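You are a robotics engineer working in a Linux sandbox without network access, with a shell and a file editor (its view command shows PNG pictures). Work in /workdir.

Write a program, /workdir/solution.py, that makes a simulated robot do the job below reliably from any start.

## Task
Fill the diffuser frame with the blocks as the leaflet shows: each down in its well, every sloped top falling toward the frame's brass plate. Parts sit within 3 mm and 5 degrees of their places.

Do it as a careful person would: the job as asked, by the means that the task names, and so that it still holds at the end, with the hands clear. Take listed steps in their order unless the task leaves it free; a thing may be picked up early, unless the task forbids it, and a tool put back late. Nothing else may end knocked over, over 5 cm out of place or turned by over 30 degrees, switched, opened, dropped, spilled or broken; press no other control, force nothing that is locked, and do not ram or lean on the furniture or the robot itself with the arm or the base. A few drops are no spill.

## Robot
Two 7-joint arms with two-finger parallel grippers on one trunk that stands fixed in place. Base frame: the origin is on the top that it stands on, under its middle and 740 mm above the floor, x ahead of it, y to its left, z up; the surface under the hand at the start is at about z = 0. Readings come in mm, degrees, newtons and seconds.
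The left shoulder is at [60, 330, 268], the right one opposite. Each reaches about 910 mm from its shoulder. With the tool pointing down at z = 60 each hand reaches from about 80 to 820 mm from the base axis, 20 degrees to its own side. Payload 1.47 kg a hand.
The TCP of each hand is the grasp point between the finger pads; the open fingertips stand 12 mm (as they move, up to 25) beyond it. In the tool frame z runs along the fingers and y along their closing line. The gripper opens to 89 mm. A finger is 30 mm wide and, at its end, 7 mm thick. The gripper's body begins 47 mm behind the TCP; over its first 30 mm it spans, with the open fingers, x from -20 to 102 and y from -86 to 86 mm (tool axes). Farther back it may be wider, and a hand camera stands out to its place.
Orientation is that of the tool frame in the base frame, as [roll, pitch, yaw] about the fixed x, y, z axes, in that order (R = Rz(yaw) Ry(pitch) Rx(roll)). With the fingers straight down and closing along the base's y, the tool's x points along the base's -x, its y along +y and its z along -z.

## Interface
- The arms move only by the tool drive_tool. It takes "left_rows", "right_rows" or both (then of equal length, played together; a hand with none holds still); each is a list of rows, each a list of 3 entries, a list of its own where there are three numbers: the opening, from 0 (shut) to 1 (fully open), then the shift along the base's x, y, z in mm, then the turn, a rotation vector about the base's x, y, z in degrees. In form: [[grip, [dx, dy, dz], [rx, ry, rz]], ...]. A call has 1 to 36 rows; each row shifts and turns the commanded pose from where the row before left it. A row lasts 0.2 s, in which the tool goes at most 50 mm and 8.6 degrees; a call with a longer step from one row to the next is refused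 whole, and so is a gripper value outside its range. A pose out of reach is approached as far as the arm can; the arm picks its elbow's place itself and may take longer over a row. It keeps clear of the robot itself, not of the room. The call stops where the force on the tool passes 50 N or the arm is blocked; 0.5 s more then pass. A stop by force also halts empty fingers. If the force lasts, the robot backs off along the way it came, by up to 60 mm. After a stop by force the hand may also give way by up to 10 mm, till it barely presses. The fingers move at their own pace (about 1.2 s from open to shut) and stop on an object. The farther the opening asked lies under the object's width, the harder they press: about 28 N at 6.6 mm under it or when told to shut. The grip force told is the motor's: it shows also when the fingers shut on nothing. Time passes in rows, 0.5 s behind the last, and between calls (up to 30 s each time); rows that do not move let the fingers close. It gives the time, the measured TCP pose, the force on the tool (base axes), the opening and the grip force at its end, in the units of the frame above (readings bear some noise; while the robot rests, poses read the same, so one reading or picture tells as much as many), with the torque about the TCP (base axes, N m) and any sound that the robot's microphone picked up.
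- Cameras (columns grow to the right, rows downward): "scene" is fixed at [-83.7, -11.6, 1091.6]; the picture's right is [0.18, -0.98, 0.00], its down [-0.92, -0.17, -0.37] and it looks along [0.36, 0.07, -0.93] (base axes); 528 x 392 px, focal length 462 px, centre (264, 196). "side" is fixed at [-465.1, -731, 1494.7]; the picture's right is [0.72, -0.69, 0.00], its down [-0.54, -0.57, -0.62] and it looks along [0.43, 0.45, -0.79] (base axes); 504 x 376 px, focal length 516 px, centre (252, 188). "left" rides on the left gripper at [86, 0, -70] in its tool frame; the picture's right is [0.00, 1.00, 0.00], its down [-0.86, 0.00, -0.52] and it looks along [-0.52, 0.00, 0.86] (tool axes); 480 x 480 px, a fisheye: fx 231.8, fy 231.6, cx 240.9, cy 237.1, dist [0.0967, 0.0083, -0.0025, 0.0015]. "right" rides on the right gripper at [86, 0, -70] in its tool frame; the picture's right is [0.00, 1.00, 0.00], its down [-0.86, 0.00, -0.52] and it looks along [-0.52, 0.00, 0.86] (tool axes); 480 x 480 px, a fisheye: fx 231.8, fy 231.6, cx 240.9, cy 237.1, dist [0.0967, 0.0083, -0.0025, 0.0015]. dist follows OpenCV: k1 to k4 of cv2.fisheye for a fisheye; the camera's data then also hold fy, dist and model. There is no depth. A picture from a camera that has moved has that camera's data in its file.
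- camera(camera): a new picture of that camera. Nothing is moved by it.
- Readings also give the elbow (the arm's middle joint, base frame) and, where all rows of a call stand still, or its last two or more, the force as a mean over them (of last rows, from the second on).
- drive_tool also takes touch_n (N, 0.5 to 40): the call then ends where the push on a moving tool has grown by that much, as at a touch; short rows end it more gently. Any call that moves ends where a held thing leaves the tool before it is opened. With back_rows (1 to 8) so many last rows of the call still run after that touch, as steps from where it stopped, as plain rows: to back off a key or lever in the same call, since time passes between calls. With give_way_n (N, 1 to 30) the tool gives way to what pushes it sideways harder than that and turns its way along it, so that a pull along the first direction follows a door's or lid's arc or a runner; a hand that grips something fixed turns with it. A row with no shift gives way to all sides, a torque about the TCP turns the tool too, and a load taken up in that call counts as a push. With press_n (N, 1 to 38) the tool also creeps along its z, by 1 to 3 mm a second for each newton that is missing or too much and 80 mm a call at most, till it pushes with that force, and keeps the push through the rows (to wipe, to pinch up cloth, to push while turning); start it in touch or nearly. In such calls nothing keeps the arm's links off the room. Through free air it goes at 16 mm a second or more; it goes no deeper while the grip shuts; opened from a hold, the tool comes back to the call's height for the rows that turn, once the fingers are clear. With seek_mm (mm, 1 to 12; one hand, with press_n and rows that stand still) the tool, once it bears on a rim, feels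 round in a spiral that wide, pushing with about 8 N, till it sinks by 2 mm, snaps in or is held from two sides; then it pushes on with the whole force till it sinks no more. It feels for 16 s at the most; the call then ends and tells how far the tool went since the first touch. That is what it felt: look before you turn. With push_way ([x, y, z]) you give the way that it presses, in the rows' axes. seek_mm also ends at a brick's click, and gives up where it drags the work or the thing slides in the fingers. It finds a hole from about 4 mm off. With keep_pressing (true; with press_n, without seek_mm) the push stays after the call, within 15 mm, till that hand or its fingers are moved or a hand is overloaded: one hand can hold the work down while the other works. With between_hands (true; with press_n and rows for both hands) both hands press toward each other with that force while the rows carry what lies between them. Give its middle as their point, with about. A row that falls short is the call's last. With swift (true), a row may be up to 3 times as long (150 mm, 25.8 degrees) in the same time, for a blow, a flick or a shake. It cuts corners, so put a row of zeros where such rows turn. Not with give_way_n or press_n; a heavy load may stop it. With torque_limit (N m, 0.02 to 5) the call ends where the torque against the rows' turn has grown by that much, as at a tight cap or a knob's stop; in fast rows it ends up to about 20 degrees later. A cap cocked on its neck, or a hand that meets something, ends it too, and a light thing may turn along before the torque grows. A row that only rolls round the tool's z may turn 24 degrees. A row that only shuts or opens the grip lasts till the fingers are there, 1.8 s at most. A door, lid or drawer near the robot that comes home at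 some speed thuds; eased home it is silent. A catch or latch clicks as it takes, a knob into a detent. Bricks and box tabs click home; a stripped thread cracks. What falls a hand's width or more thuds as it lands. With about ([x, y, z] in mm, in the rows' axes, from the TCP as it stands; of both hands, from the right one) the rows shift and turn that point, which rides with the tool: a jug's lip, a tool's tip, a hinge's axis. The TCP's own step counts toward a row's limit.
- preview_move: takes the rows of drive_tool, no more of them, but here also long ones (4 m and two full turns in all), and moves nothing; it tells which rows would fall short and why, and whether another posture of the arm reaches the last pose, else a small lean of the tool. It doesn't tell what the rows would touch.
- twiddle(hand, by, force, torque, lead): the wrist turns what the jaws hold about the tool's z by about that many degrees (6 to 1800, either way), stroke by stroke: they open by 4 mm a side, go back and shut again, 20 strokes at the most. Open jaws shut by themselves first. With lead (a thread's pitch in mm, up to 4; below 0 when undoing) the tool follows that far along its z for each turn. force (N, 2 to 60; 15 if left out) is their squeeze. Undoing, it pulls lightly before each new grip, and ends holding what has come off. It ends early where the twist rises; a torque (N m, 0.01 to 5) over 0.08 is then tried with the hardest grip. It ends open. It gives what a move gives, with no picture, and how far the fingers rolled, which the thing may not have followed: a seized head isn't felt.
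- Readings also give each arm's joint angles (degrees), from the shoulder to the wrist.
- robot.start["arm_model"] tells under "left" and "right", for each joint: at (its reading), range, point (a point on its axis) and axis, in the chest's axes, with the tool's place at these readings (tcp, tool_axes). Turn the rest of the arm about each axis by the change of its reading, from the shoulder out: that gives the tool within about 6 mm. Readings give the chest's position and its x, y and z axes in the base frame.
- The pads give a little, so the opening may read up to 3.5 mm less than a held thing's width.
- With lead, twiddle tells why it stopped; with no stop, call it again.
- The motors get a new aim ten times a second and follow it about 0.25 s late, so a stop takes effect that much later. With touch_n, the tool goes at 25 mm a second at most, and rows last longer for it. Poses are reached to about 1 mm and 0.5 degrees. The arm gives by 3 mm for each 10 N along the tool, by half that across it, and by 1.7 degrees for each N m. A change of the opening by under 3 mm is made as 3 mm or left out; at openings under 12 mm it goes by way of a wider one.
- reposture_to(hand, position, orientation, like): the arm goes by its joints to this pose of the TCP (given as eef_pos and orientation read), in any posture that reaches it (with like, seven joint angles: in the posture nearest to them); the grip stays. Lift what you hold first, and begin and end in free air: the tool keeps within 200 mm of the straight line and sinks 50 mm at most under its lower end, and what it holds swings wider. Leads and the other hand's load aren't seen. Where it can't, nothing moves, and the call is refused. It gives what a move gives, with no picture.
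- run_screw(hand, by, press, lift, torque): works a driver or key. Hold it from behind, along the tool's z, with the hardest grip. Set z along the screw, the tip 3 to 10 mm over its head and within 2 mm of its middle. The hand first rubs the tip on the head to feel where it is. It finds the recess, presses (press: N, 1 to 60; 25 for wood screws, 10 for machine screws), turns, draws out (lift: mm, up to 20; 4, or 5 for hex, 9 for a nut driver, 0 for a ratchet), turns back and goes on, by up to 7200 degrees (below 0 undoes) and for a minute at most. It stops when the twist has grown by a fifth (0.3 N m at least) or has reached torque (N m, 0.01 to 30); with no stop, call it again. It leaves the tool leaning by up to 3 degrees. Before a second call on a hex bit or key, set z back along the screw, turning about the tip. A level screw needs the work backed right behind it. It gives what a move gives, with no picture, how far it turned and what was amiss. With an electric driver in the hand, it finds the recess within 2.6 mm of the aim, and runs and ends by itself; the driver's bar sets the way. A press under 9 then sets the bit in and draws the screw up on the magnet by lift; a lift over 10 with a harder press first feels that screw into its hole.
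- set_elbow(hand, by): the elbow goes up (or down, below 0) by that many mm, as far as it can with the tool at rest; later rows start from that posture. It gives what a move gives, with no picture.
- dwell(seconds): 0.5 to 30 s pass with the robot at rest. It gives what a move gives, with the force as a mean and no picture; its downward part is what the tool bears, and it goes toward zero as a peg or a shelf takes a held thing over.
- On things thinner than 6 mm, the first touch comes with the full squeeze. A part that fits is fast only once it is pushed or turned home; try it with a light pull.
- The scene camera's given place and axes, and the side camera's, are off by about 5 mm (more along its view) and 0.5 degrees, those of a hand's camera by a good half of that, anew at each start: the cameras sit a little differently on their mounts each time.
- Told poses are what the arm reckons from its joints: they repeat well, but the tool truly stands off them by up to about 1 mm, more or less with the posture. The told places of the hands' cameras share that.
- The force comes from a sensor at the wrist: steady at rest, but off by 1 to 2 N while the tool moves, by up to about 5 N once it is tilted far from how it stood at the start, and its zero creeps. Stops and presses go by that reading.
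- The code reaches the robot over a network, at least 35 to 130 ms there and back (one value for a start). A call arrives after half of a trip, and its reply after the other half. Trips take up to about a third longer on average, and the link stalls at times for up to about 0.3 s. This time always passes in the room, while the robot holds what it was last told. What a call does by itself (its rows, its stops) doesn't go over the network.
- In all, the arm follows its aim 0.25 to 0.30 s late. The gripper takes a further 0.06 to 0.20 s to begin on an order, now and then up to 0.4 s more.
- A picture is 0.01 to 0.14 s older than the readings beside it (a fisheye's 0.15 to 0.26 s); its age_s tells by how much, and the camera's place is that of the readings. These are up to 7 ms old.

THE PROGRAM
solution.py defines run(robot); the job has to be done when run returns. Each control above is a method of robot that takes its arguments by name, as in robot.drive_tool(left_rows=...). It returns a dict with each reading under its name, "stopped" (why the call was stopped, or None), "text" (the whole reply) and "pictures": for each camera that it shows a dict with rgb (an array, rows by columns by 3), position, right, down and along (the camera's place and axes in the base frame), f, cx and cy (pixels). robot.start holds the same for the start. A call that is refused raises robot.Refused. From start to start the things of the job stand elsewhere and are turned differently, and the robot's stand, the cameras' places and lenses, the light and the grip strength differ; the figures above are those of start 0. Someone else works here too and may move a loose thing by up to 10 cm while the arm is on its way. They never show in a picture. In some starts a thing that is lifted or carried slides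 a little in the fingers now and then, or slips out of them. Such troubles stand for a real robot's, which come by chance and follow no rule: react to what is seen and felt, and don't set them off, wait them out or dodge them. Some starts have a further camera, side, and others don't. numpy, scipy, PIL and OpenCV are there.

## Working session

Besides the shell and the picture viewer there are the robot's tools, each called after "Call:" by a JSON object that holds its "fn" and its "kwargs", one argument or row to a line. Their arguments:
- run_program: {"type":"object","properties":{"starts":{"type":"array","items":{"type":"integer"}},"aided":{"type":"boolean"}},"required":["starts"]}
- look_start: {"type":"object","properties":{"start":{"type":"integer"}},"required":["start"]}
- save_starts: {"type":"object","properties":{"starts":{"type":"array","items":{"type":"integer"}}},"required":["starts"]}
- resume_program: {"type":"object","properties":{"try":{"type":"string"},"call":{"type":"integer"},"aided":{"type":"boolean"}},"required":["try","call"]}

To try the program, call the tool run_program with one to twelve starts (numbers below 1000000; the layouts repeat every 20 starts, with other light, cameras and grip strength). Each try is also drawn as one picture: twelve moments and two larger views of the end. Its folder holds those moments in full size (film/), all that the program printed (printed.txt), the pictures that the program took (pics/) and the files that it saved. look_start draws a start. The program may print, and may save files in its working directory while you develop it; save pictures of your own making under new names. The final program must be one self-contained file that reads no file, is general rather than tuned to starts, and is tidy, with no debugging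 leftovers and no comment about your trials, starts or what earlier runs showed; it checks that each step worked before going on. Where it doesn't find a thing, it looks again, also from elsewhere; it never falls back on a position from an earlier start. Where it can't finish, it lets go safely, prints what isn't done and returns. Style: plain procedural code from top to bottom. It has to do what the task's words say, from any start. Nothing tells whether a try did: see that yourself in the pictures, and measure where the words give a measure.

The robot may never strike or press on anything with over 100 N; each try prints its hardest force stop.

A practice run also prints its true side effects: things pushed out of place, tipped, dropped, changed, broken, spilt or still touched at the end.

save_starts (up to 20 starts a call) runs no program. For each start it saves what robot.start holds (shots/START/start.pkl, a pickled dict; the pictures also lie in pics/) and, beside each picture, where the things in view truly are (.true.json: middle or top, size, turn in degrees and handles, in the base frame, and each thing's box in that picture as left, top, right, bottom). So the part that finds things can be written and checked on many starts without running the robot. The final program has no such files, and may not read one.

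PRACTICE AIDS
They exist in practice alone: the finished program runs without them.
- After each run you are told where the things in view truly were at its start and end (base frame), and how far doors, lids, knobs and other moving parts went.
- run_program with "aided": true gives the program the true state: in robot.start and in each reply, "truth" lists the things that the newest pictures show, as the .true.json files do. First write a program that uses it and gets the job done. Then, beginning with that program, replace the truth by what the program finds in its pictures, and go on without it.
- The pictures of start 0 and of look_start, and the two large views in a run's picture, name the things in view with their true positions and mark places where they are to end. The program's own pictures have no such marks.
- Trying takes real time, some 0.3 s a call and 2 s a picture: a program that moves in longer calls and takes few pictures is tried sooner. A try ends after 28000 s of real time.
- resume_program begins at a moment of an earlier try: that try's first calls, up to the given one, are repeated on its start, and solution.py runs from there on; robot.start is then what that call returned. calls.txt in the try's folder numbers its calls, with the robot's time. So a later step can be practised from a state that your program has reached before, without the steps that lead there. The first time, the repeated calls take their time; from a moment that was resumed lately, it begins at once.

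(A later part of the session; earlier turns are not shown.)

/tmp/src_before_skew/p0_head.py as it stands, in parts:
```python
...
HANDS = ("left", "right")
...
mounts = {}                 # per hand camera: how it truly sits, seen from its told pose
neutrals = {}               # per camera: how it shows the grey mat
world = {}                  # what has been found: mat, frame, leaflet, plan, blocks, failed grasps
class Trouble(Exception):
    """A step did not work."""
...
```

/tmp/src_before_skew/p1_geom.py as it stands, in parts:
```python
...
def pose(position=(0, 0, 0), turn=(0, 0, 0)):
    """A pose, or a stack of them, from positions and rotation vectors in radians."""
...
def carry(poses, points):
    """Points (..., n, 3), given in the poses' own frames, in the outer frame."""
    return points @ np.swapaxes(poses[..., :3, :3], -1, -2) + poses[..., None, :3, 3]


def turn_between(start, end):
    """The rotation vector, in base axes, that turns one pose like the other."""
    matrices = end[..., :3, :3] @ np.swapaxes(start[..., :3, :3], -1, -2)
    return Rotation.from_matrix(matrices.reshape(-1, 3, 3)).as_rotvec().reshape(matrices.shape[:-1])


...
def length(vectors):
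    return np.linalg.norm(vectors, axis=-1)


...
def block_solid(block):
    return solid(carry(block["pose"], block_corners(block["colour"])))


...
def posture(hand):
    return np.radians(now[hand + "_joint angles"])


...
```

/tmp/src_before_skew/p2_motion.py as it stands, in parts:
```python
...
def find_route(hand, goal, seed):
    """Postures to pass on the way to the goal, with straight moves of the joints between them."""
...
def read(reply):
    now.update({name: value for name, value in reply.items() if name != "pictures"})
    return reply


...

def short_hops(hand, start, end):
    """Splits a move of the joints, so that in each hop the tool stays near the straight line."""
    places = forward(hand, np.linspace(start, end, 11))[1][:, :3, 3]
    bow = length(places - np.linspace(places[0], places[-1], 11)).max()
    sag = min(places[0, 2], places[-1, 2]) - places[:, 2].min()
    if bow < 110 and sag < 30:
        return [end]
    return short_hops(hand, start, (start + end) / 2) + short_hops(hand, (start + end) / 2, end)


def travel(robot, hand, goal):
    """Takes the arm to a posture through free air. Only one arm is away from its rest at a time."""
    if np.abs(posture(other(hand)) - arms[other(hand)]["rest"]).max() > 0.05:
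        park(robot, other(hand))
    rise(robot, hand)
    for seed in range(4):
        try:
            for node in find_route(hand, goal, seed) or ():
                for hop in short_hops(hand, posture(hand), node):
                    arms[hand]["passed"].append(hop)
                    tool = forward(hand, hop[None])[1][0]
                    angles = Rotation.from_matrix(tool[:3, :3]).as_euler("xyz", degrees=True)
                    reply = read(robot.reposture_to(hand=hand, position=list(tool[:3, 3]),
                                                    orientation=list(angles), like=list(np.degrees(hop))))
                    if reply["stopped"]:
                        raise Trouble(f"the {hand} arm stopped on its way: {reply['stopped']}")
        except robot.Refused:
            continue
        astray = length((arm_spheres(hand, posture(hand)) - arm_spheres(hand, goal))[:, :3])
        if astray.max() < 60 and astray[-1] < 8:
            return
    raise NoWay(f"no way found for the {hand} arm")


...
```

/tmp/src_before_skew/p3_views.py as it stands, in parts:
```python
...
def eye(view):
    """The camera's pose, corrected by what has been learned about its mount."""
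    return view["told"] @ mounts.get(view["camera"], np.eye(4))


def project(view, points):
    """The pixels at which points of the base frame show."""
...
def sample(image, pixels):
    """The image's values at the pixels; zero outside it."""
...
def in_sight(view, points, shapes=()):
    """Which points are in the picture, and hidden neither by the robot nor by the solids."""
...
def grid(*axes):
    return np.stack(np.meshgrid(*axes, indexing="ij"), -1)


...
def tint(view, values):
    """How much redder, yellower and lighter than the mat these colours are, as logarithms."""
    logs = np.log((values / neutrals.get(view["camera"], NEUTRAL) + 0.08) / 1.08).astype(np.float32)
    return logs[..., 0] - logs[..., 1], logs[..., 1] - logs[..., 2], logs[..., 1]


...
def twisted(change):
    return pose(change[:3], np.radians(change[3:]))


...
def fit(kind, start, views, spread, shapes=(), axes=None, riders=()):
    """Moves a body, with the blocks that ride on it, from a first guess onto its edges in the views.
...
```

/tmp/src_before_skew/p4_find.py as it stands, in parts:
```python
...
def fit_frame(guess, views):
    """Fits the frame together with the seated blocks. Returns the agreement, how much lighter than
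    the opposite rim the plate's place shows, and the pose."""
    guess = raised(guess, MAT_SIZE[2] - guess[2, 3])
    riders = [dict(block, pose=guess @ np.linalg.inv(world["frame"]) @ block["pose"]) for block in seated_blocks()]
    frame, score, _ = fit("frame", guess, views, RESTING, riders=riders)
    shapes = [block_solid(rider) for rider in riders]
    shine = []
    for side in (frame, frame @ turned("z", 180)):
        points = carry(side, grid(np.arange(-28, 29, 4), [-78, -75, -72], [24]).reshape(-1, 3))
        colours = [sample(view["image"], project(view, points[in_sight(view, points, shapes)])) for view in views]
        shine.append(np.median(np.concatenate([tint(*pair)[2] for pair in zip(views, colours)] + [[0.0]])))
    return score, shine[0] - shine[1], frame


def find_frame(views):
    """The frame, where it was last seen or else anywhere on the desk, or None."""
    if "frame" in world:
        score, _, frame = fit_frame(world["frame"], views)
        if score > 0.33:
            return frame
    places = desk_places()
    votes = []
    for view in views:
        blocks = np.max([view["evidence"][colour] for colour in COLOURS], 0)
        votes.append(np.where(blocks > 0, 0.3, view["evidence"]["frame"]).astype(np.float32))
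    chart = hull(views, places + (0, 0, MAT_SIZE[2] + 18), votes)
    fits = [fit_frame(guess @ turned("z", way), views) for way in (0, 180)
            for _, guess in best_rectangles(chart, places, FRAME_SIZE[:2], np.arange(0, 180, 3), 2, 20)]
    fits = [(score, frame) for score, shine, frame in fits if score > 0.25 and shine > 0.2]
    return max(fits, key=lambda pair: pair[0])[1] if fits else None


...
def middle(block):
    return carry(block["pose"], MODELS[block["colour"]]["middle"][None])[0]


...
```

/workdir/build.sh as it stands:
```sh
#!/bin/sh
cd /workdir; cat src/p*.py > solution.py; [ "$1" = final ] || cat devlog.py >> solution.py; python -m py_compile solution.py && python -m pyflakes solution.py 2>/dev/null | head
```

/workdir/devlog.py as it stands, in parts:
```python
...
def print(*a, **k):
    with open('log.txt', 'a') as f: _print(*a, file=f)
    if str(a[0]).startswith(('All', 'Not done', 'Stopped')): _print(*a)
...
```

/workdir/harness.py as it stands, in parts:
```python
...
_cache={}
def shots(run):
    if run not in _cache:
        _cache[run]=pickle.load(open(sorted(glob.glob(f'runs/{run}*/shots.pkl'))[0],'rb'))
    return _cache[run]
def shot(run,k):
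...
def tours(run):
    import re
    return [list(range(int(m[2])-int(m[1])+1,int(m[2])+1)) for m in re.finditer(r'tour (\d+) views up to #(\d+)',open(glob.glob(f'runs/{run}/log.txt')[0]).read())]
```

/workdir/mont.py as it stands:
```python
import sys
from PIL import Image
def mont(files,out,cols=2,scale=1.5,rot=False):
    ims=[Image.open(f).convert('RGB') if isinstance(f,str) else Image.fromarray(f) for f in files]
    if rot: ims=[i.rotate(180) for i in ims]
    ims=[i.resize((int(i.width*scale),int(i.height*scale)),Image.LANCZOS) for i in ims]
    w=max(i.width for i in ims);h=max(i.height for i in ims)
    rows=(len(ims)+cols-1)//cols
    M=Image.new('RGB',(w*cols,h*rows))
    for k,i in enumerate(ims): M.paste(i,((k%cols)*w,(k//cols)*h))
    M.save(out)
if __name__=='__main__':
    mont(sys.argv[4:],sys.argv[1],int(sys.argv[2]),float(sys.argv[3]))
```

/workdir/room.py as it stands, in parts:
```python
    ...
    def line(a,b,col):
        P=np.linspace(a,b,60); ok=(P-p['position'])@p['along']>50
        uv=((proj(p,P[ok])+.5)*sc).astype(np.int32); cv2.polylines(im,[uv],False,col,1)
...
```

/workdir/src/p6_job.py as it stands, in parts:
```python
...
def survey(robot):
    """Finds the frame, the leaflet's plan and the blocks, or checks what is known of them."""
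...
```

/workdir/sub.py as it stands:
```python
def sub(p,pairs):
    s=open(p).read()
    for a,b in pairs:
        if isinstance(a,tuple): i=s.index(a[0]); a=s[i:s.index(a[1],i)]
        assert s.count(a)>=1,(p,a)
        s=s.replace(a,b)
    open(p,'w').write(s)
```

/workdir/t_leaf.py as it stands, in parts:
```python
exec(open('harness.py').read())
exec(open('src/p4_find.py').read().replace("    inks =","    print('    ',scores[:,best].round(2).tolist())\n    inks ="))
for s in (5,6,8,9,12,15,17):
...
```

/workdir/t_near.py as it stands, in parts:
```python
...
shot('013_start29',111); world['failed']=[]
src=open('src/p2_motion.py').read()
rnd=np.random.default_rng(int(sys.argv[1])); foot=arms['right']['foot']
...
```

View /tmp/m.png

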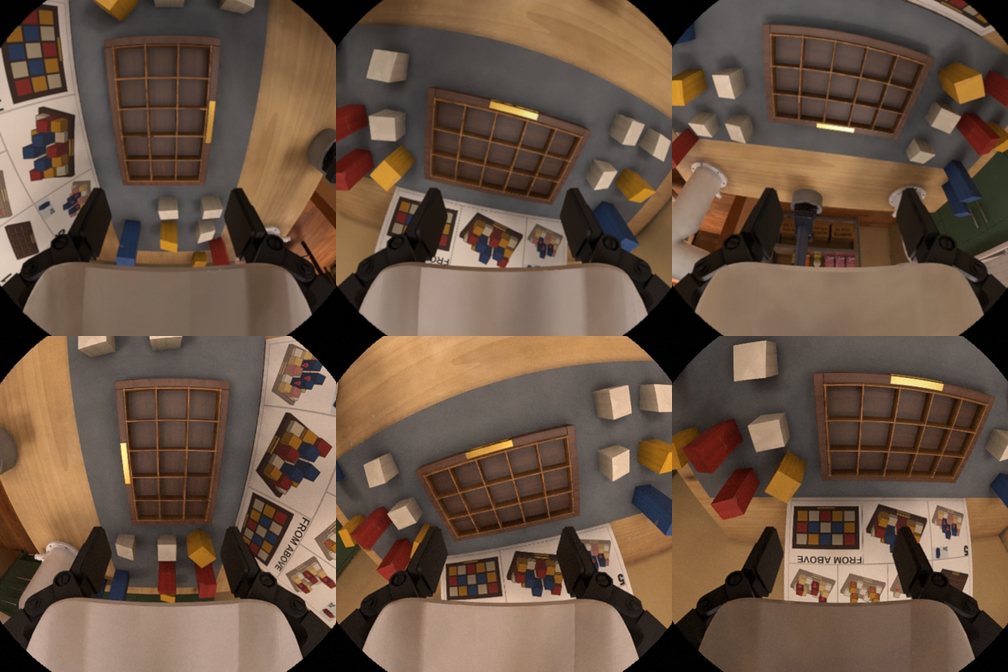

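```bash
cd /workdir && python - <<'E'
from sub import sub
sub('src/p4_find.py',[
('''    the opposite rim the plate's place shows, and the pose."""
''','''    the opposite rim the plate's place shows, and the pose. Until the cameras are calibrated their
    views don't agree with each other, so each is then rated by itself."""
'''),
('''    shapes = [block_solid(rider) for rider in riders]
    shine = []
''','''    if not mounts:
        scores, counts = np.transpose([fit("frame", frame, [view], (4, 4, 3, 0.4, 0.4, 1))[1:] for view in views])
        score = scores @ counts / (counts.sum() + 1)
    shapes = [block_solid(rider) for rider in riders]
    shine = []
''')])
E
cat > t_mc.py <<'E'
from harness import *
import harness,os
runs=[os.path.basename(os.path.dirname(f)) for f in sorted(glob.glob('runs/0*/shots.pkl')) if int(f.split('/')[1][:3])>=16]
rnd=np.random.default_rng(int(sys.argv[1])); sig=float(sys.argv[3]); sc=[]
ff=harness.fit_frame
def f(g,v):
    r=ff(g,v); sc.append(r); return r
harness.fit_frame=f
for n in range(int(sys.argv[2])):
    run='025_start28' if n==0 and sys.argv[1]=='0' else rnd.choice(runs); S=shots(run); ks=tours(run)[0]; neutrals.clear()
    true=next(s['mounts'] for s in S[ks[-1]+1:] if 'plan' in s['world'] and s['world']['blocks']); V=[shot(run,k) for k in ks]; T=V[-1]['truth']
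    M=S[-1]['world']['frame']
    err={h:rnd.normal(0,1,6)*np.array([3,3,4,.3,.3,.3])*sig for h in HANDS}
    if not(n==0 and sys.argv[1]=='0'):
        for v in V: v['told']=v['told']@true[v['camera']]@np.linalg.inv(twisted(err[v['camera']]))
    else: err={h:np.r_[true[h][:3,3],np.degrees(turn_between(np.eye(4),true[h]))] for h in HANDS}
    calls=[0]
    def tour(r):
        calls[0]+=1
        if calls[0]>1: raise Trouble('second tour')
        return V
    harness.tour=tour; sc.clear(); t=time.time()
    try: survey(None); ok='ok'
    except Trouble: ok='FAIL'
    right=[s[0] for s in sc if length((s[2]-M)[:2,3])<15]; wrong=[s[0] for s in sc if length((s[2]-M)[:2,3])>=15]
    ref=next(s['world'] for s in S[ks[-1]+1:] if 'plan' in s['world'] and s['world']['blocks'])
    d=[min((length(middle(b)-middle(c))+20*length(turn_between(b['pose'],c['pose'])) for c in world['blocks'] if c['colour']==b['colour']),default=99) for b in ref['blocks']]
    me=max(length((mounts[h]-twisted(err[h]))[:3,3]) for h in HANDS) if mounts else -1
    print(run,ok,'err',[('%.0f'%length(e[:3]),'%.1f'%length(e[3:])) for e in err.values()],'right %.2f wrong %.2f'%(max(right+[0]),max(wrong+[0])),'blocks %.1f mount %.1f'%(max(d),me),'plan' in world,flush=True)
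    harness._cache.pop(run)
E
export OMP_NUM_THREADS=1 OPENBLAS_NUM_THREADS=1; (timeout 560 python t_mc.py 0 40 1.5 > /tmp/a.txt 2>&1 & timeout 560 python t_mc.py 1 40 1.5 > /tmp/b.txt 2>&1; wait); cat /tmp/a.txt /tmp/b.txt | tr -d "'" | cut -c1-110
```

```text
025_start28 ok err [(4, 0.5), (6, 0.3)] right 0.71 wrong 0.39 blocks 0.9 mount 0.5 True
018_start60 ok err [(7, 0.3), (9, 0.5)] right 0.77 wrong 0.43 blocks 0.0 mount 0.0 True
023_start8 ok err [(6, 0.5), (3, 0.3)] right 0.76 wrong 0.43 blocks 0.0 mount 0.0 True
019_start66 ok err [(11, 1.0), (9, 1.3)] right 0.68 wrong 0.36 blocks 0.1 mount 0.0 True
024_start17 ok err [(6, 0.7), (8, 0.6)] right 0.69 wrong 0.33 blocks 0.0 mount 0.0 True
025_start28 ok err [(3, 1.0), (11, 1.0)] right 0.66 wrong 0.34 blocks 1.0 mount 0.4 True
016_start50 ok err [(9, 0.9), (7, 0.7)] right 0.70 wrong 0.38 blocks 0.0 mount 0.0 True
016_start54 ok err [(9, 0.8), (5, 0.9)] right 0.74 wrong 0.43 blocks 0.0 mount 0.1 True
019_start67 ok err [(5, 0.8), (14, 0.3)] right 0.74 wrong 0.37 blocks 0.0 mount 0.0 True
016_start50 ok err [(6, 0.8), (8, 0.6)] right 0.70 wrong 0.38 blocks 0.0 mount 0.0 True
022_start107 ok err [(7, 0.7), (8, 0.8)] right 0.70 wrong 0.40 blocks 0.0 mount 0.0 True
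016_start50 ok err [(12, 0.3), (12, 0.6)] right 0.68 wrong 0.10 blocks 0.1 mount 0.0 True
018_start79 ok err [(5, 0.7), (7, 1.1)] right 0.70 wrong 0.37 blocks 0.0 mount 0.0 True
016_start45 ok err [(8, 1.0), (6, 0.5)] right 0.65 wrong 0.33 blocks 0.0 mount 0.0 True
017_start47 ok err [(9, 0.9), (6, 0.4)] right 0.74 wrong 0.39 blocks 0.2 mount 0.0 True
022_start107 ok err [(12, 0.8), (11, 0.4)] right 0.73 wrong 0.03 blocks 0.0 mount 0.0 True
017_start40 ok err [(10, 0.5), (7, 1.2)] right 0.63 wrong 0.07 blocks 0.3 mount 0.0 True
017_start41 ok err [(4, 0.5), (18, 0.5)] right 0.62 wrong 0.34 blocks 0.2 mount 0.0 True
018_start71 ok err [(9, 0.5), (4, 0.4)] right 0.72 wrong 0.38 blocks 0.0 mount 0.0 True
018_start76 ok err [(4, 0.4), (2, 1.4)] right 0.77 wrong 0.44 blocks 0.0 mount 0.0 True
016_start50 ok err [(2, 1.1), (10, 0.8)] right 0.67 wrong 0.35 blocks 0.0 mount 0.0 True
019_start67 ok err [(7, 0.5), (1, 0.5)] right 0.76 wrong 0.44 blocks 0.0 mount 0.0 True
022_start107 ok err [(6, 0.7), (6, 0.5)] right 0.70 wrong 0.39 blocks 0.0 mount 0.0 True
022_start535 ok err [(6, 0.8), (6, 0.5)] right 0.72 wrong 0.42 blocks 0.0 mount 0.0 True
018_start72 ok err [(7, 0.4), (11, 0.4)] right 0.65 wrong 0.36 blocks 0.1 mount 0.0 True
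019_start64 ok err [(6, 0.2), (11, 0.7)] right 0.72 wrong 0.38 blocks 0.0 mount 0.0 True
016_start56 ok err [(6, 0.7), (10, 0.3)] right 0.62 wrong 0.35 blocks 0.2 mount 0.0 True
018_start62 FAIL err [(4, 0.6), (12, 1.6)] right 0.59 wrong 0.32 blocks 99.0 mount -1.0 False
016_start56 ok err [(8, 0.4), (2, 0.6)] right 0.72 wrong 0.39 blocks 0.2 mount 0.0 True
016_start52 ok err [(8, 0.7), (3, 0.6)] right 0.67 wrong 0.42 blocks 0.2 mount 0.0 True
018_start72 ok err [(8, 0.9), (10, 0.5)] right 0.64 wrong 0.08 blocks 0.1 mount 0.0 True
018_start61 ok err [(5, 0.9), (1, 0.8)] right 0.70 wrong 0.38 blocks 0.1 mount 0.0 True
019_start42 FAIL err [(7, 0.6), (15, 0.6)] right 0.55 wrong 0.10 blocks 99.0 mount -1.0 False
025_start33 ok err [(8, 1.4), (10, 0.5)] right 0.66 wrong 0.36 blocks 0.0 mount 0.0 True
017_start44 ok err [(11, 0.6), (10, 0.4)] right 0.62 wrong 0.33 blocks 0.1 mount 0.2 True
024_start13 ok err [(7, 0.3), (5, 0.3)] right 0.76 wrong 0.41 blocks 0.0 mount 0.0 True
018_start69 ok err [(9, 0.4), (10, 0.7)] right 0.65 wrong 0.08 blocks 0.1 mount 0.0 True
016_start59 ok err [(6, 0.7), (13, 0.4)] right 0.66 wrong 0.29 blocks 0.2 mount 0.0 True
```

```bash
cd /workdir && python - <<'E'
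from sub import sub
s=open('src/p4_find.py').read()
a,b=s.index('    if not mounts:\n        scores, counts'),s.index('def find_frame(views):')
s=s[:a]+'''    shown = [frame] * len(views)
    if not mounts:
        shown, scores, counts = zip(*(fit("frame", frame, [view], (5, 5, 4, 0.5, 0.5, 1)) for view in views))
        score = np.dot(scores, counts) / (sum(counts) + 1)
    shapes = [block_solid(rider) for rider in riders]
    plate = grid(np.arange(-28, 29, 4), [-78, -75, -72], [24]).reshape(-1, 3)
    shine = []
    for side in (plate, plate * (1, -1, 1)):
        lights = [[0.0]]
        for view, points in zip(views, carry(np.array(shown), side)):
            pixels = project(view, points[in_sight(view, points, shapes)])
            lights.append(tint(view, sample(view["image"], pixels))[2])
        shine.append(np.median(np.concatenate(lights)))
    return score, shine[0] - shine[1], frame


'''+s[b:]
s=s.replace("if score > 0.25 and shine > 0.2]","if score > (0.25 if mounts else 0.48) and shine > 0.2]")
open('src/p4_find.py','w').write(s)
sub('src/p2_motion.py',[
('''def short_hops(hand, start, end):
    """Splits a move of the joints, so that in each hop the tool stays near the straight line."""''',
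'''def short_hops(hand, start, end, halvings):
    """Splits a move of the joints so many times, and on till in each hop the tool stays near the straight line."""'''),
('''    if bow < 110 and sag < 30:
        return [end]
    return short_hops(hand, start, (start + end) / 2) + short_hops(hand, (start + end) / 2, end)
''','''    if bow < 110 and sag < 30 and halvings <= 0:
        return [end]
    half = (start + end) / 2
    return short_hops(hand, start, half, halvings - 1) + short_hops(hand, half, end, halvings - 1)
'''),
('''    for seed in range(4):
        try:
            for node in find_route(hand, goal, seed) or ():
                for hop in short_hops(hand, posture(hand), node):''','''    for attempt in range(4):
        try:
            for node in find_route(hand, goal, attempt) or ():
                for hop in short_hops(hand, posture(hand), node, min(attempt, 2)):''')])
E
export OMP_NUM_THREADS=1 OPENBLAS_NUM_THREADS=1; (timeout 570 python t_mc.py 0 40 2 > /tmp/a.txt 2>&1 & timeout 570 python t_mc.py 1 40 1.5 > /tmp/b.txt 2>&1; wait); cat /tmp/a.txt /tmp/b.txt | tr -d "'" | awk '{print}' > /tmp/c.txt; wc -l < /tmp/c.txt; grep -v " ok " /tmp/c.txt | cut -c1-120; python -c "
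import re,numpy as np
A=np.array([[float(x) for x in re.search(r'right (\S+) wrong (\S+) blocks (\S+) mount (\S+)',l).groups()] for l in open('/tmp/c.txt') if ' ok ' in l]); print(np.sort(A[:,0])[:4],np.sort(A[:,1])[-4:],np.sort(A[:,2])[-4:],np.sort(A[:,3])[-4:])"; grep -E "018_start62|019_start42" /tmp/c.txt; grep -h REFUSED runs/0{1[6-9],2*}_*/log.txt | cut -c1-70 | sed -E 's/^\[[^]]*\]//' | sort | uniq -c
```

```text
30
[0.55 0.56 0.56 0.57] [0.42 0.42 0.44 0.44] [0.2 0.2 0.9 1. ] [0.1 0.1 0.4 0.5]
018_start62 ok err [(4, 0.6), (12, 1.6)] right 0.60 wrong 0.32 blocks 0.0 mount 0.0 True
019_start42 ok err [(7, 0.6), (15, 0.6)] right 0.55 wrong 0.10 blocks 0.0 mount 0.0 True
     12     REFUSED reposture_to it found no way there; nothing mov
```

```bash
cd /workdir && ./build.sh && cat > lg2.sh <<'E'
#!/bin/sh
# one line per trouble
for d in runs/$1_*; do echo "== ${d#runs/} tours before first survey: $(awk '/survey done/{exit} / tour /{n++} END{print n}' $d/log.txt) $(tail -2 $d/log.txt | head -1 | cut -c1-40)"
grep -E "GET CLEAR|DRAG|REFUSED|REPOSTURE stopped.*force|Looking again: no |missing \[.*[1-9].*\] seated|moved -1" $d/log.txt | sed -E 's/stopped( in row [0-9]+)? \((left|right) hand\): the //; s/; the commanded.*//; s/; the comm.*//; s/frame \(.*missing/missing/; s/GET CLEAR (left|right) (Trouble|NoWay)..//; s/\| *[0-9]+\]/]/' | cut -c1-110; done
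E
chmod +x lg2.sh
```

```text
(no output)
```

Call:
{"fn": "run_program", "kwargs": {
  "starts": [28,20,21,22,23,25,30,31,34,39],
  "aided": true
}}

```text
start 28: the program ran to its end; ended at 1057 s after 548 calls; force stops 0; side effects: none; picture: runs/026_start28/film.png
truly, at the start (base frame, mm): diffuser block middle [274.0, -243.0, 31.0], turned -94.0 degrees; diffuser block middle [369.0, 232.0, 44.0], turned 89.0 degrees; diffuser block middle [369.0, -328.0, 56.0], turned 6.0 degrees; diffuser block middle [369.0, 147.0, 31.0], turned -175.0 degrees; diffuser block middle [369.0, -413.0, 44.0], turned -90.0 degrees; diffuser block middle [441.0, -230.0, 44.0], turned -131.0 degrees; diffuser block middle [234.0, -388.0, 69.0], turned -95.0 degrees; diffuser block middle [274.0, 232.0, 31.0], turned -93.0 degrees; diffuser block middle [464.0, 232.0, 69.0], turned -6.0 degrees; diffuser block middle [464.0, -328.0, 56.0], turned -177.0 degrees; diffuser block middle [222.0, 317.0, 56.0], turned 120.0 degrees; diffuser block middle [274.0, 147.0, 31.0], turned -174.0 degrees; diffuser block middle [144.0, -452.0, 61.0], turned -112.0 degrees; diffuser block middle [267.0, 424.0, 20.0], turned 176.0 degrees; diffuser block middle [369.0, -243.0, 31.0], turned -180.0 degrees; diffuser leaflet middle [624.0, -48.0, 133.0], turned -90.0 degrees
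truly, at the end (base frame, mm): diffuser block middle [334.0, -94.0, 43.0], turned -90.0 degrees; diffuser block middle [378.0, 42.0, 56.0], turned -90.0 degrees; diffuser block middle [378.0, -139.0, 68.0], turned -90.0 degrees; diffuser block middle [333.0, 42.0, 43.0], turned -90.0 degrees; diffuser block middle [334.0, -139.0, 56.0], turned -90.0 degrees; diffuser block middle [424.0, -94.0, 56.0], turned -90.0 degrees; diffuser block middle [379.0, -94.0, 81.0], turned -90.0 degrees; diffuser block middle [378.0, -48.0, 43.0], turned -90.0 degrees; diffuser block middle [379.0, -3.0, 81.0], turned -90.0 degrees; diffuser block middle [334.0, -48.0, 68.0], turned -90.0 degrees; diffuser block middle [424.0, 42.0, 68.0], turned -90.0 degrees; diffuser block middle [424.0, -3.0, 43.0], turned -90.0 degrees; diffuser block middle [424.0, -48.0, 81.0], turned -90.0 degrees; diffuser block middle [334.0, -3.0, 56.0], turned -90.0 degrees; diffuser block middle [424.0, -138.0, 43.0], turned -90.0 degrees
All blocks are in their wells.

start 20: the program ran to its end; ended at 1168 s after 611 calls; force stops 0; side effects: none; picture: runs/026_start20/film.png
truly, at the start (base frame, mm): diffuser block middle [274.0, -93.0, 31.0], turned -94.0 degrees; diffuser block middle [369.0, 382.0, 44.0], turned 89.0 degrees; diffuser block middle [369.0, -178.0, 56.0], turned 6.0 degrees; diffuser block middle [369.0, 297.0, 31.0], turned -175.0 degrees; diffuser block middle [369.0, -263.0, 44.0], turned -90.0 degrees; diffuser block middle [464.0, -93.0, 44.0], turned 2.0 degrees; diffuser block middle [245.0, -308.0, 69.0], turned 31.0 degrees; diffuser block middle [274.0, 382.0, 31.0], turned -93.0 degrees; diffuser block middle [464.0, 382.0, 69.0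], turned -6.0 degrees; diffuser block middle [464.0, -178.0, 56.0], turned -177.0 degrees; diffuser block middle [369.0, 467.0, 56.0], turned -94.0 degrees; diffuser block middle [274.0, 297.0, 31.0], turned -174.0 degrees; diffuser block middle [137.0, -149.0, 20.0], turned 174.0 degrees; diffuser block middle [249.0, 577.0, 20.0], turned 6.0 degrees; diffuser block middle [369.0, -93.0, 31.0], turned -180.0 degrees; diffuser frame middle [378.0, 102.0, 22.0], turned -90.0 degrees
truly, at the end (base frame, mm): diffuser block middle [333.0, 56.0, 43.0], turned -90.0 degrees; diffuser block middle [379.0, 193.0, 56.0], turned -90.0 degrees; diffuser block middle [379.0, 11.0, 68.0], turned -90.0 degrees; diffuser block middle [333.0, 192.0, 43.0], turned -90.0 degrees; diffuser block middle [334.0, 12.0, 56.0], turned -90.0 degrees; diffuser block middle [424.0, 57.0, 56.0], turned -90.0 degrees; diffuser block middle [380.0, 56.0, 81.0], turned -90.0 degrees; diffuser block middle [379.0, 102.0, 43.0], turned -90.0 degrees; diffuser block middle [380.0, 147.0, 81.0], turned -90.0 degrees; diffuser block middle [334.0, 102.0, 68.0], turned -90.0 degrees; diffuser block middle [424.0, 193.0, 68.0], turned -90.0 degrees; diffuser block middle [425.0, 148.0, 43.0], turned -90.0 degrees; diffuser block middle [424.0, 102.0, 81.0], turned -90.0 degrees; diffuser block middle [334.0, 148.0, 56.0], turned -90.0 degrees; diffuser block middle [425.0, 11.0, 43.0], turned -90.0 degrees; diffuser frame middle [379.0, 102.0, 22.0], turned -90.0 degrees
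All blocks are in their wells.

start 21: the program ran to its end; ended at 1073 s after 595 calls; force stops 0; side effects: none; picture: runs/026_start21/film.png
truly, at the start (base frame, mm): diffuser block middle [224.0, -93.0, 31.0], turned -94.0 degrees; diffuser block middle [319.0, 382.0, 44.0], turned 89.0 degrees; diffuser block middle [319.0, -178.0, 56.0], turned 6.0 degrees; diffuser block middle [319.0, 297.0, 31.0], turned -175.0 degrees; diffuser block middle [319.0, -263.0, 44.0], turned -90.0 degrees; diffuser block middle [402.0, -73.0, 44.0], turned -51.0 degrees; diffuser block middle [76.0, -95.0, 61.0], turned 61.0 degrees; diffuser block middle [224.0, 382.0, 31.0], turned -93.0 degrees; diffuser block middle [414.0, 382.0, 69.0], turned -6.0 degrees; diffuser block middle [414.0, -178.0, 56.0], turned -177.0 degrees; diffuser block middle [319.0, 467.0, 56.0], turned -94.0 degrees; diffuser block middle [224.0, 297.0, 31.0], turned -174.0 degrees; diffuser block middle [88.0, -196.0, 61.0], turned -163.0 degrees; diffuser block middle [121.0, 446.0, 20.0], turned 37.0 degrees; diffuser block middle [319.0, -93.0, 31.0], turned -180.0 degrees; diffuser frame middle [328.0, 102.0, 22.0], turned -90.0 degrees
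truly, at the end (base frame, mm): diffuser block middle [284.0, 56.0, 43.0], turned -90.0 degrees; diffuser block middle [329.0, 193.0, 56.0], turned -90.0 degrees; diffuser block middle [329.0, 12.0, 68.0], turned -90.0 degrees; diffuser block middle [283.0, 193.0, 43.0], turned -90.0 degrees; diffuser block middle [284.0, 12.0, 56.0], turned -90.0 degrees; diffuser block middle [375.0, 57.0, 56.0], turned -90.0 degrees; diffuser block middle [329.0, 57.0, 81.0], turned -90.0 degrees; diffuser block middle [329.0, 102.0, 43.0], turned -90.0 degrees; diffuser block middle [329.0, 148.0, 81.0], turned -90.0 degrees; diffuser block middle [284.0, 102.0, 68.0], turned -90.0 degrees; diffuser block middle [374.0, 193.0, 68.0], turned -90.0 degrees; diffuser block middle [374.0, 147.0, 43.0], turned -90.0 degrees; diffuser block middle [374.0, 103.0, 81.0], turned -90.0 degrees; diffuser block middle [284.0, 148.0, 56.0], turned -90.0 degrees; diffuser block middle [374.0, 12.0, 43.0], turned -90.0 degrees; diffuser frame middle [328.0, 102.0, 22.0], turned -90.0 degrees
All blocks are in their wells.

start 22: the program ran to its end; ended at 1361 s after 765 calls; force stops 0; side effects: none; picture: runs/026_start22/film.png
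truly, at the start (base frame, mm): diffuser block middle [274.0, -143.0, 31.0], turned -94.0 degrees; diffuser block middle [369.0, 332.0, 44.0], turned 89.0 degrees; diffuser block middle [369.0, -228.0, 56.0], turned 6.0 degrees; diffuser block middle [369.0, 247.0, 31.0], turned -175.0 degrees; diffuser block middle [369.0, -313.0, 44.0], turned -90.0 degrees; diffuser block middle [446.0, -124.0, 44.0], turned 146.0 degrees; diffuser block middle [110.0, -154.0, 20.0], turned -88.0 degrees; diffuser block middle [274.0, 332.0, 31.0], turned -93.0 degrees; diffuser block middle [464.0, 332.0, 69.0], turned -6.0 degrees; diffuser block middle [464.0, -228.0, 56.0], turned -177.0 degrees; diffuser block middle [369.0, 417.0, 56.0], turned -94.0 degrees; diffuser block middle [274.0, 247.0, 31.0], turned -174.0 degrees; diffuser block middle [253.0, -217.0, 69.0], turned 47.0 degrees; diffuser block middle [232.0, 423.0, 44.0], turned -109.0 degrees; diffuser block middle [369.0, -143.0, 31.0], turned -180.0 degrees; diffuser frame middle [378.0, 52.0, 22.0], turned -90.0 degrees
truly, at the end (base frame, mm): diffuser block middle [334.0, 7.0, 43.0], turned -90.0 degrees; diffuser block middle [379.0, 142.0, 56.0], turned -90.0 degrees; diffuser block middle [380.0, -38.0, 68.0], turned -90.0 degrees; diffuser block middle [334.0, 143.0, 43.0], turned -90.0 degrees; diffuser block middle [334.0, -38.0, 56.0], turned -90.0 degrees; diffuser block middle [424.0, 8.0, 56.0], turned -90.0 degrees; diffuser block middle [424.0, 53.0, 81.0], turned -90.0 degrees; diffuser block middle [379.0, 52.0, 43.0], turned -90.0 degrees; diffuser block middle [379.0, 98.0, 81.0], turned -90.0 degrees; diffuser block middle [334.0, 52.0, 68.0], turned -89.0 degrees; diffuser block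 middle [424.0, 143.0, 68.0], turned -90.0 degrees; diffuser block middle [424.0, 97.0, 43.0], turned -90.0 degrees; diffuser block middle [380.0, 8.0, 81.0], turned -90.0 degrees; diffuser block middle [334.0, 97.0, 56.0], turned -90.0 degrees; diffuser block middle [425.0, -38.0, 43.0], turned -90.0 degrees
All blocks are in their wells.

start 23: the program ran to its end; ended at 1172 s after 620 calls; force stops 0; side effects: none; picture: runs/026_start23/film.png
truly, at the start (base frame, mm): diffuser block middle [274.0, -93.0, 31.0], turned -94.0 degrees; diffuser block middle [369.0, 382.0, 44.0], turned 89.0 degrees; diffuser block middle [369.0, -178.0, 56.0], turned 6.0 degrees; diffuser block middle [369.0, 297.0, 31.0], turned -175.0 degrees; diffuser block middle [172.0, -40.0, 20.0], turned -69.0 degrees; diffuser block middle [462.0, -72.0, 44.0], turned -172.0 degrees; diffuser block middle [238.0, -296.0, 69.0], turned -69.0 degrees; diffuser block middle [274.0, 382.0, 31.0], turned -93.0 degrees; diffuser block middle [464.0, 382.0, 69.0], turned -6.0 degrees; diffuser block middle [464.0, -178.0, 56.0], turned -177.0 degrees; diffuser block middle [369.0, 467.0, 56.0], turned -94.0 degrees; diffuser block middle [274.0, 297.0, 31.0], turned -174.0 degrees; diffuser block middle [136.0, -225.0, 20.0], turned 105.0 degrees; diffuser block middle [229.0, 479.0, 44.0], turned 84.0 degrees; diffuser block middle [369.0, -93.0, 31.0], turned -180.0 degrees; diffuser frame middle [378.0, 102.0, 22.0], turned -90.0 degrees
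truly, at the end (base frame, mm): diffuser block middle [333.0, 57.0, 43.0], turned -90.0 degrees; diffuser block middle [378.0, 193.0, 56.0], turned -90.0 degrees; diffuser block middle [379.0, 12.0, 68.0], turned -90.0 degrees; diffuser block middle [333.0, 192.0, 43.0], turned -90.0 degrees; diffuser block middle [333.0, 12.0, 56.0], turned -90.0 degrees; diffuser block middle [424.0, 57.0, 56.0], turned -90.0 degrees; diffuser block middle [424.0, 102.0, 81.0], turned -90.0 degrees; diffuser block middle [378.0, 103.0, 43.0], turned -90.0 degrees; diffuser block middle [379.0, 147.0, 81.0], turned -90.0 degrees; diffuser block middle [334.0, 103.0, 68.0], turned -90.0 degrees; diffuser block middle [424.0, 193.0, 68.0], turned -90.0 degrees; diffuser block middle [423.0, 148.0, 43.0], turned -90.0 degrees; diffuser block middle [379.0, 57.0, 81.0], turned -90.0 degrees; diffuser block middle [334.0, 148.0, 56.0], turned -90.0 degrees; diffuser block middle [424.0, 12.0, 43.0], turned -90.0 degrees; diffuser frame middle [378.0, 102.0, 22.0], turned -90.0 degrees
All blocks are in their wells.

start 25: the program ran to its end; ended at 1784 s after 977 calls; force stops 0; side effects: none; picture: runs/026_start25/film.png
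truly, at the start (base frame, mm): diffuser block middle [224.0, -93.0, 31.0], turned -94.0 degrees; diffuser block middle [319.0, 382.0, 44.0], turned 89.0 degrees; diffuser block middle [319.0, -178.0, 56.0], turned 6.0 degrees; diffuser block middle [319.0, 297.0, 31.0], turned -175.0 degrees; diffuser block middle [319.0, -263.0, 44.0], turned -90.0 degrees; diffuser block middle [414.0, -93.0, 44.0], turned 2.0 degrees; diffuser block middle [77.0, -204.0, 61.0], turned -112.0 degrees; diffuser block middle [224.0, 382.0, 31.0], turned -93.0 degrees; diffuser block middle [414.0, 382.0, 69.0], turned -6.0 degrees; diffuser block middle [414.0, -178.0, 56.0], turned -177.0 degrees; diffuser block middle [154.0, 584.0, 20.0], turned -153.0 degrees; diffuser block middle [224.0, 297.0, 31.0], turned -174.0 degrees; diffuser block middle [85.0, -155.0, 20.0], turned 147.0 degrees; diffuser block middle [124.0, 438.0, 20.0], turned -64.0 degrees; diffuser block middle [319.0, -93.0, 31.0], turned -180.0 degrees; diffuser frame middle [328.0, 102.0, 22.0], turned -90.0 degrees
truly, at the end (base frame, mm): diffuser block middle [284.0, 57.0, 43.0], turned -90.0 degrees; diffuser block middle [328.0, 193.0, 56.0], turned -90.0 degrees; diffuser block middle [329.0, 12.0, 68.0], turned -89.0 degrees; diffuser block middle [283.0, 193.0, 43.0], turned -90.0 degrees; diffuser block middle [284.0, 12.0, 56.0], turned -90.0 degrees; diffuser block middle [375.0, 57.0, 56.0], turned -90.0 degrees; diffuser block middle [330.0, 57.0, 81.0], turned -90.0 degrees; diffuser block middle [329.0, 102.0, 43.0], turned -90.0 degrees; diffuser block middle [329.0, 148.0, 81.0], turned -90.0 degrees; diffuser block middle [284.0, 102.0, 68.0], turned -90.0 degrees; diffuser block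 middle [374.0, 193.0, 68.0], turned -90.0 degrees; diffuser block middle [374.0, 148.0, 43.0], turned -90.0 degrees; diffuser block middle [375.0, 103.0, 81.0], turned -90.0 degrees; diffuser block middle [284.0, 148.0, 56.0], turned -90.0 degrees; diffuser block middle [375.0, 12.0, 43.0], turned -90.0 degrees; diffuser frame middle [328.0, 102.0, 22.0], turned -90.0 degrees
All blocks are in their wells.

start 30: the program ran to its end; ended at 1131 s after 593 calls; force stops 0; side effects: none; picture: runs/026_start30/film.png
truly, at the start (base frame, mm): diffuser block middle [224.0, -93.0, 31.0], turned -94.0 degrees; diffuser block middle [319.0, 382.0, 44.0], turned 89.0 degrees; diffuser block middle [319.0, -178.0, 56.0], turned 6.0 degrees; diffuser block middle [319.0, 297.0, 31.0], turned -175.0 degrees; diffuser block middle [319.0, -263.0, 44.0], turned -90.0 degrees; diffuser block middle [414.0, -93.0, 44.0], turned 2.0 degrees; diffuser block middle [113.0, -124.0, 61.0], turned -156.0 degrees; diffuser block middle [224.0, 382.0, 31.0], turned -93.0 degrees; diffuser block middle [414.0, 382.0, 69.0], turned -6.0 degrees; diffuser block middle [414.0, -178.0, 56.0], turned -177.0 degrees; diffuser block middle [213.0, 578.0, 20.0], turned -29.0 degrees; diffuser block middle [224.0, 297.0, 31.0], turned -174.0 degrees; diffuser block middle [203.0, -307.0, 69.0], turned 120.0 degrees; diffuser block middle [112.0, 465.0, 20.0], turned -88.0 degrees; diffuser block middle [319.0, -93.0, 31.0], turned -180.0 degrees; diffuser leaflet middle [574.0, 102.0, 133.0], turned -90.0 degrees
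truly, at the end (base frame, mm): diffuser block middle [283.0, 57.0, 43.0], turned -90.0 degrees; diffuser block middle [329.0, 193.0, 56.0], turned -90.0 degrees; diffuser block middle [330.0, 12.0, 68.0], turned -90.0 degrees; diffuser block middle [284.0, 193.0, 43.0], turned -90.0 degrees; diffuser block middle [284.0, 12.0, 56.0], turned -90.0 degrees; diffuser block middle [375.0, 57.0, 56.0], turned -90.0 degrees; diffuser block middle [330.0, 57.0, 81.0], turned -90.0 degrees; diffuser block middle [329.0, 102.0, 43.0], turned -90.0 degrees; diffuser block middle [330.0, 147.0, 81.0], turned -90.0 degrees; diffuser block middle [284.0, 103.0, 68.0], turned -90.0 degrees; diffuser block middle [374.0, 193.0, 68.0], turned -90.0 degrees; diffuser block middle [375.0, 147.0, 43.0], turned -90.0 degrees; diffuser block middle [374.0, 103.0, 81.0], turned -90.0 degrees; diffuser block middle [284.0, 148.0, 56.0], turned -90.0 degrees; diffuser block middle [375.0, 12.0, 43.0], turned -90.0 degrees; diffuser frame middle [329.0, 102.0, 22.0], turned -90.0 degrees
All blocks are in their wells.

start 31: the program ran to its end; ended at 1134 s after 596 calls; force stops 0; side effects: none; picture: runs/026_start31/film.png
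truly, at the start (base frame, mm): diffuser block middle [274.0, -243.0, 31.0], turned -94.0 degrees; diffuser block middle [369.0, 232.0, 44.0], turned 89.0 degrees; diffuser block middle [369.0, -328.0, 56.0], turned 6.0 degrees; diffuser block middle [369.0, 147.0, 31.0], turned -175.0 degrees; diffuser block middle [369.0, -413.0, 44.0], turned -90.0 degrees; diffuser block middle [476.0, -215.0, 44.0], turned -20.0 degrees; diffuser block middle [221.0, -345.0, 69.0], turned 17.0 degrees; diffuser block middle [274.0, 232.0, 31.0], turned -93.0 degrees; diffuser block middle [464.0, 232.0, 69.0], turned -6.0 degrees; diffuser block middle [464.0, -328.0, 56.0], turned -177.0 degrees; diffuser block middle [255.0, 361.0, 56.0], turned -118.0 degrees; diffuser block middle [274.0, 147.0, 31.0], turned -174.0 degrees; diffuser block middle [131.0, -487.0, 61.0], turned -26.0 degrees; diffuser block middle [150.0, 226.0, 20.0], turned 86.0 degrees; diffuser block middle [369.0, -243.0, 31.0], turned -180.0 degrees; diffuser leaflet middle [631.0, -37.0, 133.0], turned -89.0 degrees
truly, at the end (base frame, mm): diffuser block middle [335.0, -92.0, 43.0], turned -90.0 degrees; diffuser block middle [379.0, 42.0, 56.0], turned -90.0 degrees; diffuser block middle [380.0, -138.0, 68.0], turned -90.0 degrees; diffuser block middle [334.0, 42.0, 43.0], turned -90.0 degrees; diffuser block middle [334.0, -138.0, 56.0], turned -90.0 degrees; diffuser block middle [425.0, -93.0, 56.0], turned -90.0 degrees; diffuser block middle [379.0, -93.0, 81.0], turned -89.0 degrees; diffuser block middle [379.0, -48.0, 43.0], turned -90.0 degrees; diffuser block middle [379.0, -2.0, 81.0], turned -90.0 degrees; diffuser block middle [334.0, -48.0, 68.0], turned -90.0 degrees; diffuser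 block middle [424.0, 42.0, 68.0], turned -90.0 degrees; diffuser block middle [424.0, -3.0, 43.0], turned -90.0 degrees; diffuser block middle [425.0, -48.0, 81.0], turned -89.0 degrees; diffuser block middle [334.0, -2.0, 56.0], turned -90.0 degrees; diffuser block middle [425.0, -138.0, 43.0], turned -90.0 degrees
All blocks are in their wells.

start 34: the program ran to its end; ended at 1291 s after 689 calls; force stops 0; side effects: none; picture: runs/026_start34/film.png
truly, at the start (base frame, mm): diffuser block middle [224.0, -93.0, 31.0], turned -94.0 degrees; diffuser block middle [319.0, 382.0, 44.0], turned 89.0 degrees; diffuser block middle [319.0, -178.0, 56.0], turned 6.0 degrees; diffuser block middle [319.0, 297.0, 31.0], turned -175.0 degrees; diffuser block middle [319.0, -263.0, 44.0], turned -90.0 degrees; diffuser block middle [414.0, -93.0, 44.0], turned 2.0 degrees; diffuser block middle [188.0, -168.0, 69.0], turned 88.0 degrees; diffuser block middle [224.0, 382.0, 31.0], turned -93.0 degrees; diffuser block middle [81.0, 472.0, 20.0], turned 66.0 degrees; diffuser block middle [414.0, -178.0, 56.0], turned -177.0 degrees; diffuser block middle [319.0, 467.0, 56.0], turned -94.0 degrees; diffuser block middle [224.0, 297.0, 31.0], turned -174.0 degrees; diffuser block middle [29.0, -221.0, 61.0], turned 49.0 degrees; diffuser block middle [224.0, 467.0, 44.0], turned -177.0 degrees; diffuser block middle [319.0, -93.0, 31.0], turned -180.0 degrees; diffuser leaflet middle [581.0, 107.0, 133.0], turned -90.0 degrees
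truly, at the end (base frame, mm): diffuser block middle [284.0, 57.0, 43.0], turned -90.0 degrees; diffuser block middle [283.0, 148.0, 56.0], turned -90.0 degrees; diffuser block middle [329.0, 12.0, 68.0], turned -89.0 degrees; diffuser block middle [283.0, 193.0, 43.0], turned -90.0 degrees; diffuser block middle [285.0, 12.0, 56.0], turned -90.0 degrees; diffuser block middle [374.0, 58.0, 56.0], turned -89.0 degrees; diffuser block middle [329.0, 57.0, 81.0], turned -90.0 degrees; diffuser block middle [374.0, 147.0, 43.0], turned -90.0 degrees; diffuser block middle [328.0, 147.0, 81.0], turned -90.0 degrees; diffuser block middle [284.0, 103.0, 68.0], turned -90.0 degrees; diffuser block middle [374.0, 193.0, 68.0], turned -90.0 degrees; diffuser block middle [328.0, 103.0, 43.0], turned -90.0 degrees; diffuser block middle [374.0, 103.0, 81.0], turned -90.0 degrees; diffuser block middle [328.0, 193.0, 56.0], turned -90.0 degrees; diffuser block middle [375.0, 12.0, 43.0], turned -90.0 degrees; diffuser frame middle [328.0, 102.0, 22.0], turned -90.0 degrees
All blocks are in their wells.

start 39: the program ran to its end; ended at 1192 s after 634 calls; force stops 0; side effects: none; picture: runs/026_start39/film.png
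truly, at the start (base frame, mm): diffuser block middle [274.0, -143.0, 31.0], turned -94.0 degrees; diffuser block middle [369.0, 332.0, 44.0], turned 89.0 degrees; diffuser block middle [369.0, -228.0, 56.0], turned 6.0 degrees; diffuser block middle [369.0, 247.0, 31.0], turned -175.0 degrees; diffuser block middle [369.0, -313.0, 44.0], turned -90.0 degrees; diffuser block middle [454.0, -117.0, 44.0], turned 79.0 degrees; diffuser block middle [241.0, -354.0, 69.0], turned 21.0 degrees; diffuser block middle [274.0, 332.0, 31.0], turned -93.0 degrees; diffuser block middle [464.0, 332.0, 69.0], turned -6.0 degrees; diffuser block middle [464.0, -228.0, 56.0], turned -177.0 degrees; diffuser block middle [369.0, 417.0, 56.0], turned -94.0 degrees; diffuser block middle [274.0, 247.0, 31.0], turned -174.0 degrees; diffuser block middle [143.0, -257.0, 61.0], turned 178.0 degrees; diffuser block middle [170.0, 430.0, 20.0], turned -82.0 degrees; diffuser block middle [369.0, -143.0, 31.0], turned -180.0 degrees; diffuser frame middle [379.0, 52.0, 22.0], turned -90.0 degrees
truly, at the end (base frame, mm): diffuser block middle [334.0, 7.0, 43.0], turned -90.0 degrees; diffuser block middle [378.0, 143.0, 56.0], turned -90.0 degrees; diffuser block middle [380.0, -38.0, 68.0], turned -90.0 degrees; diffuser block middle [333.0, 142.0, 43.0], turned -90.0 degrees; diffuser block middle [333.0, -38.0, 56.0], turned -90.0 degrees; diffuser block middle [425.0, 7.0, 56.0], turned -90.0 degrees; diffuser block middle [425.0, 52.0, 81.0], turned -90.0 degrees; diffuser block middle [378.0, 53.0, 43.0], turned -90.0 degrees; diffuser block middle [379.0, 97.0, 81.0], turned -90.0 degrees; diffuser block middle [334.0, 52.0, 68.0], turned -90.0 degrees; diffuser block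 middle [425.0, 142.0, 68.0], turned -90.0 degrees; diffuser block middle [425.0, 97.0, 43.0], turned -90.0 degrees; diffuser block middle [379.0, 7.0, 81.0], turned -90.0 degrees; diffuser block middle [334.0, 98.0, 56.0], turned -90.0 degrees; diffuser block middle [424.0, -39.0, 43.0], turned -90.0 degrees
All blocks are in their wells.
```

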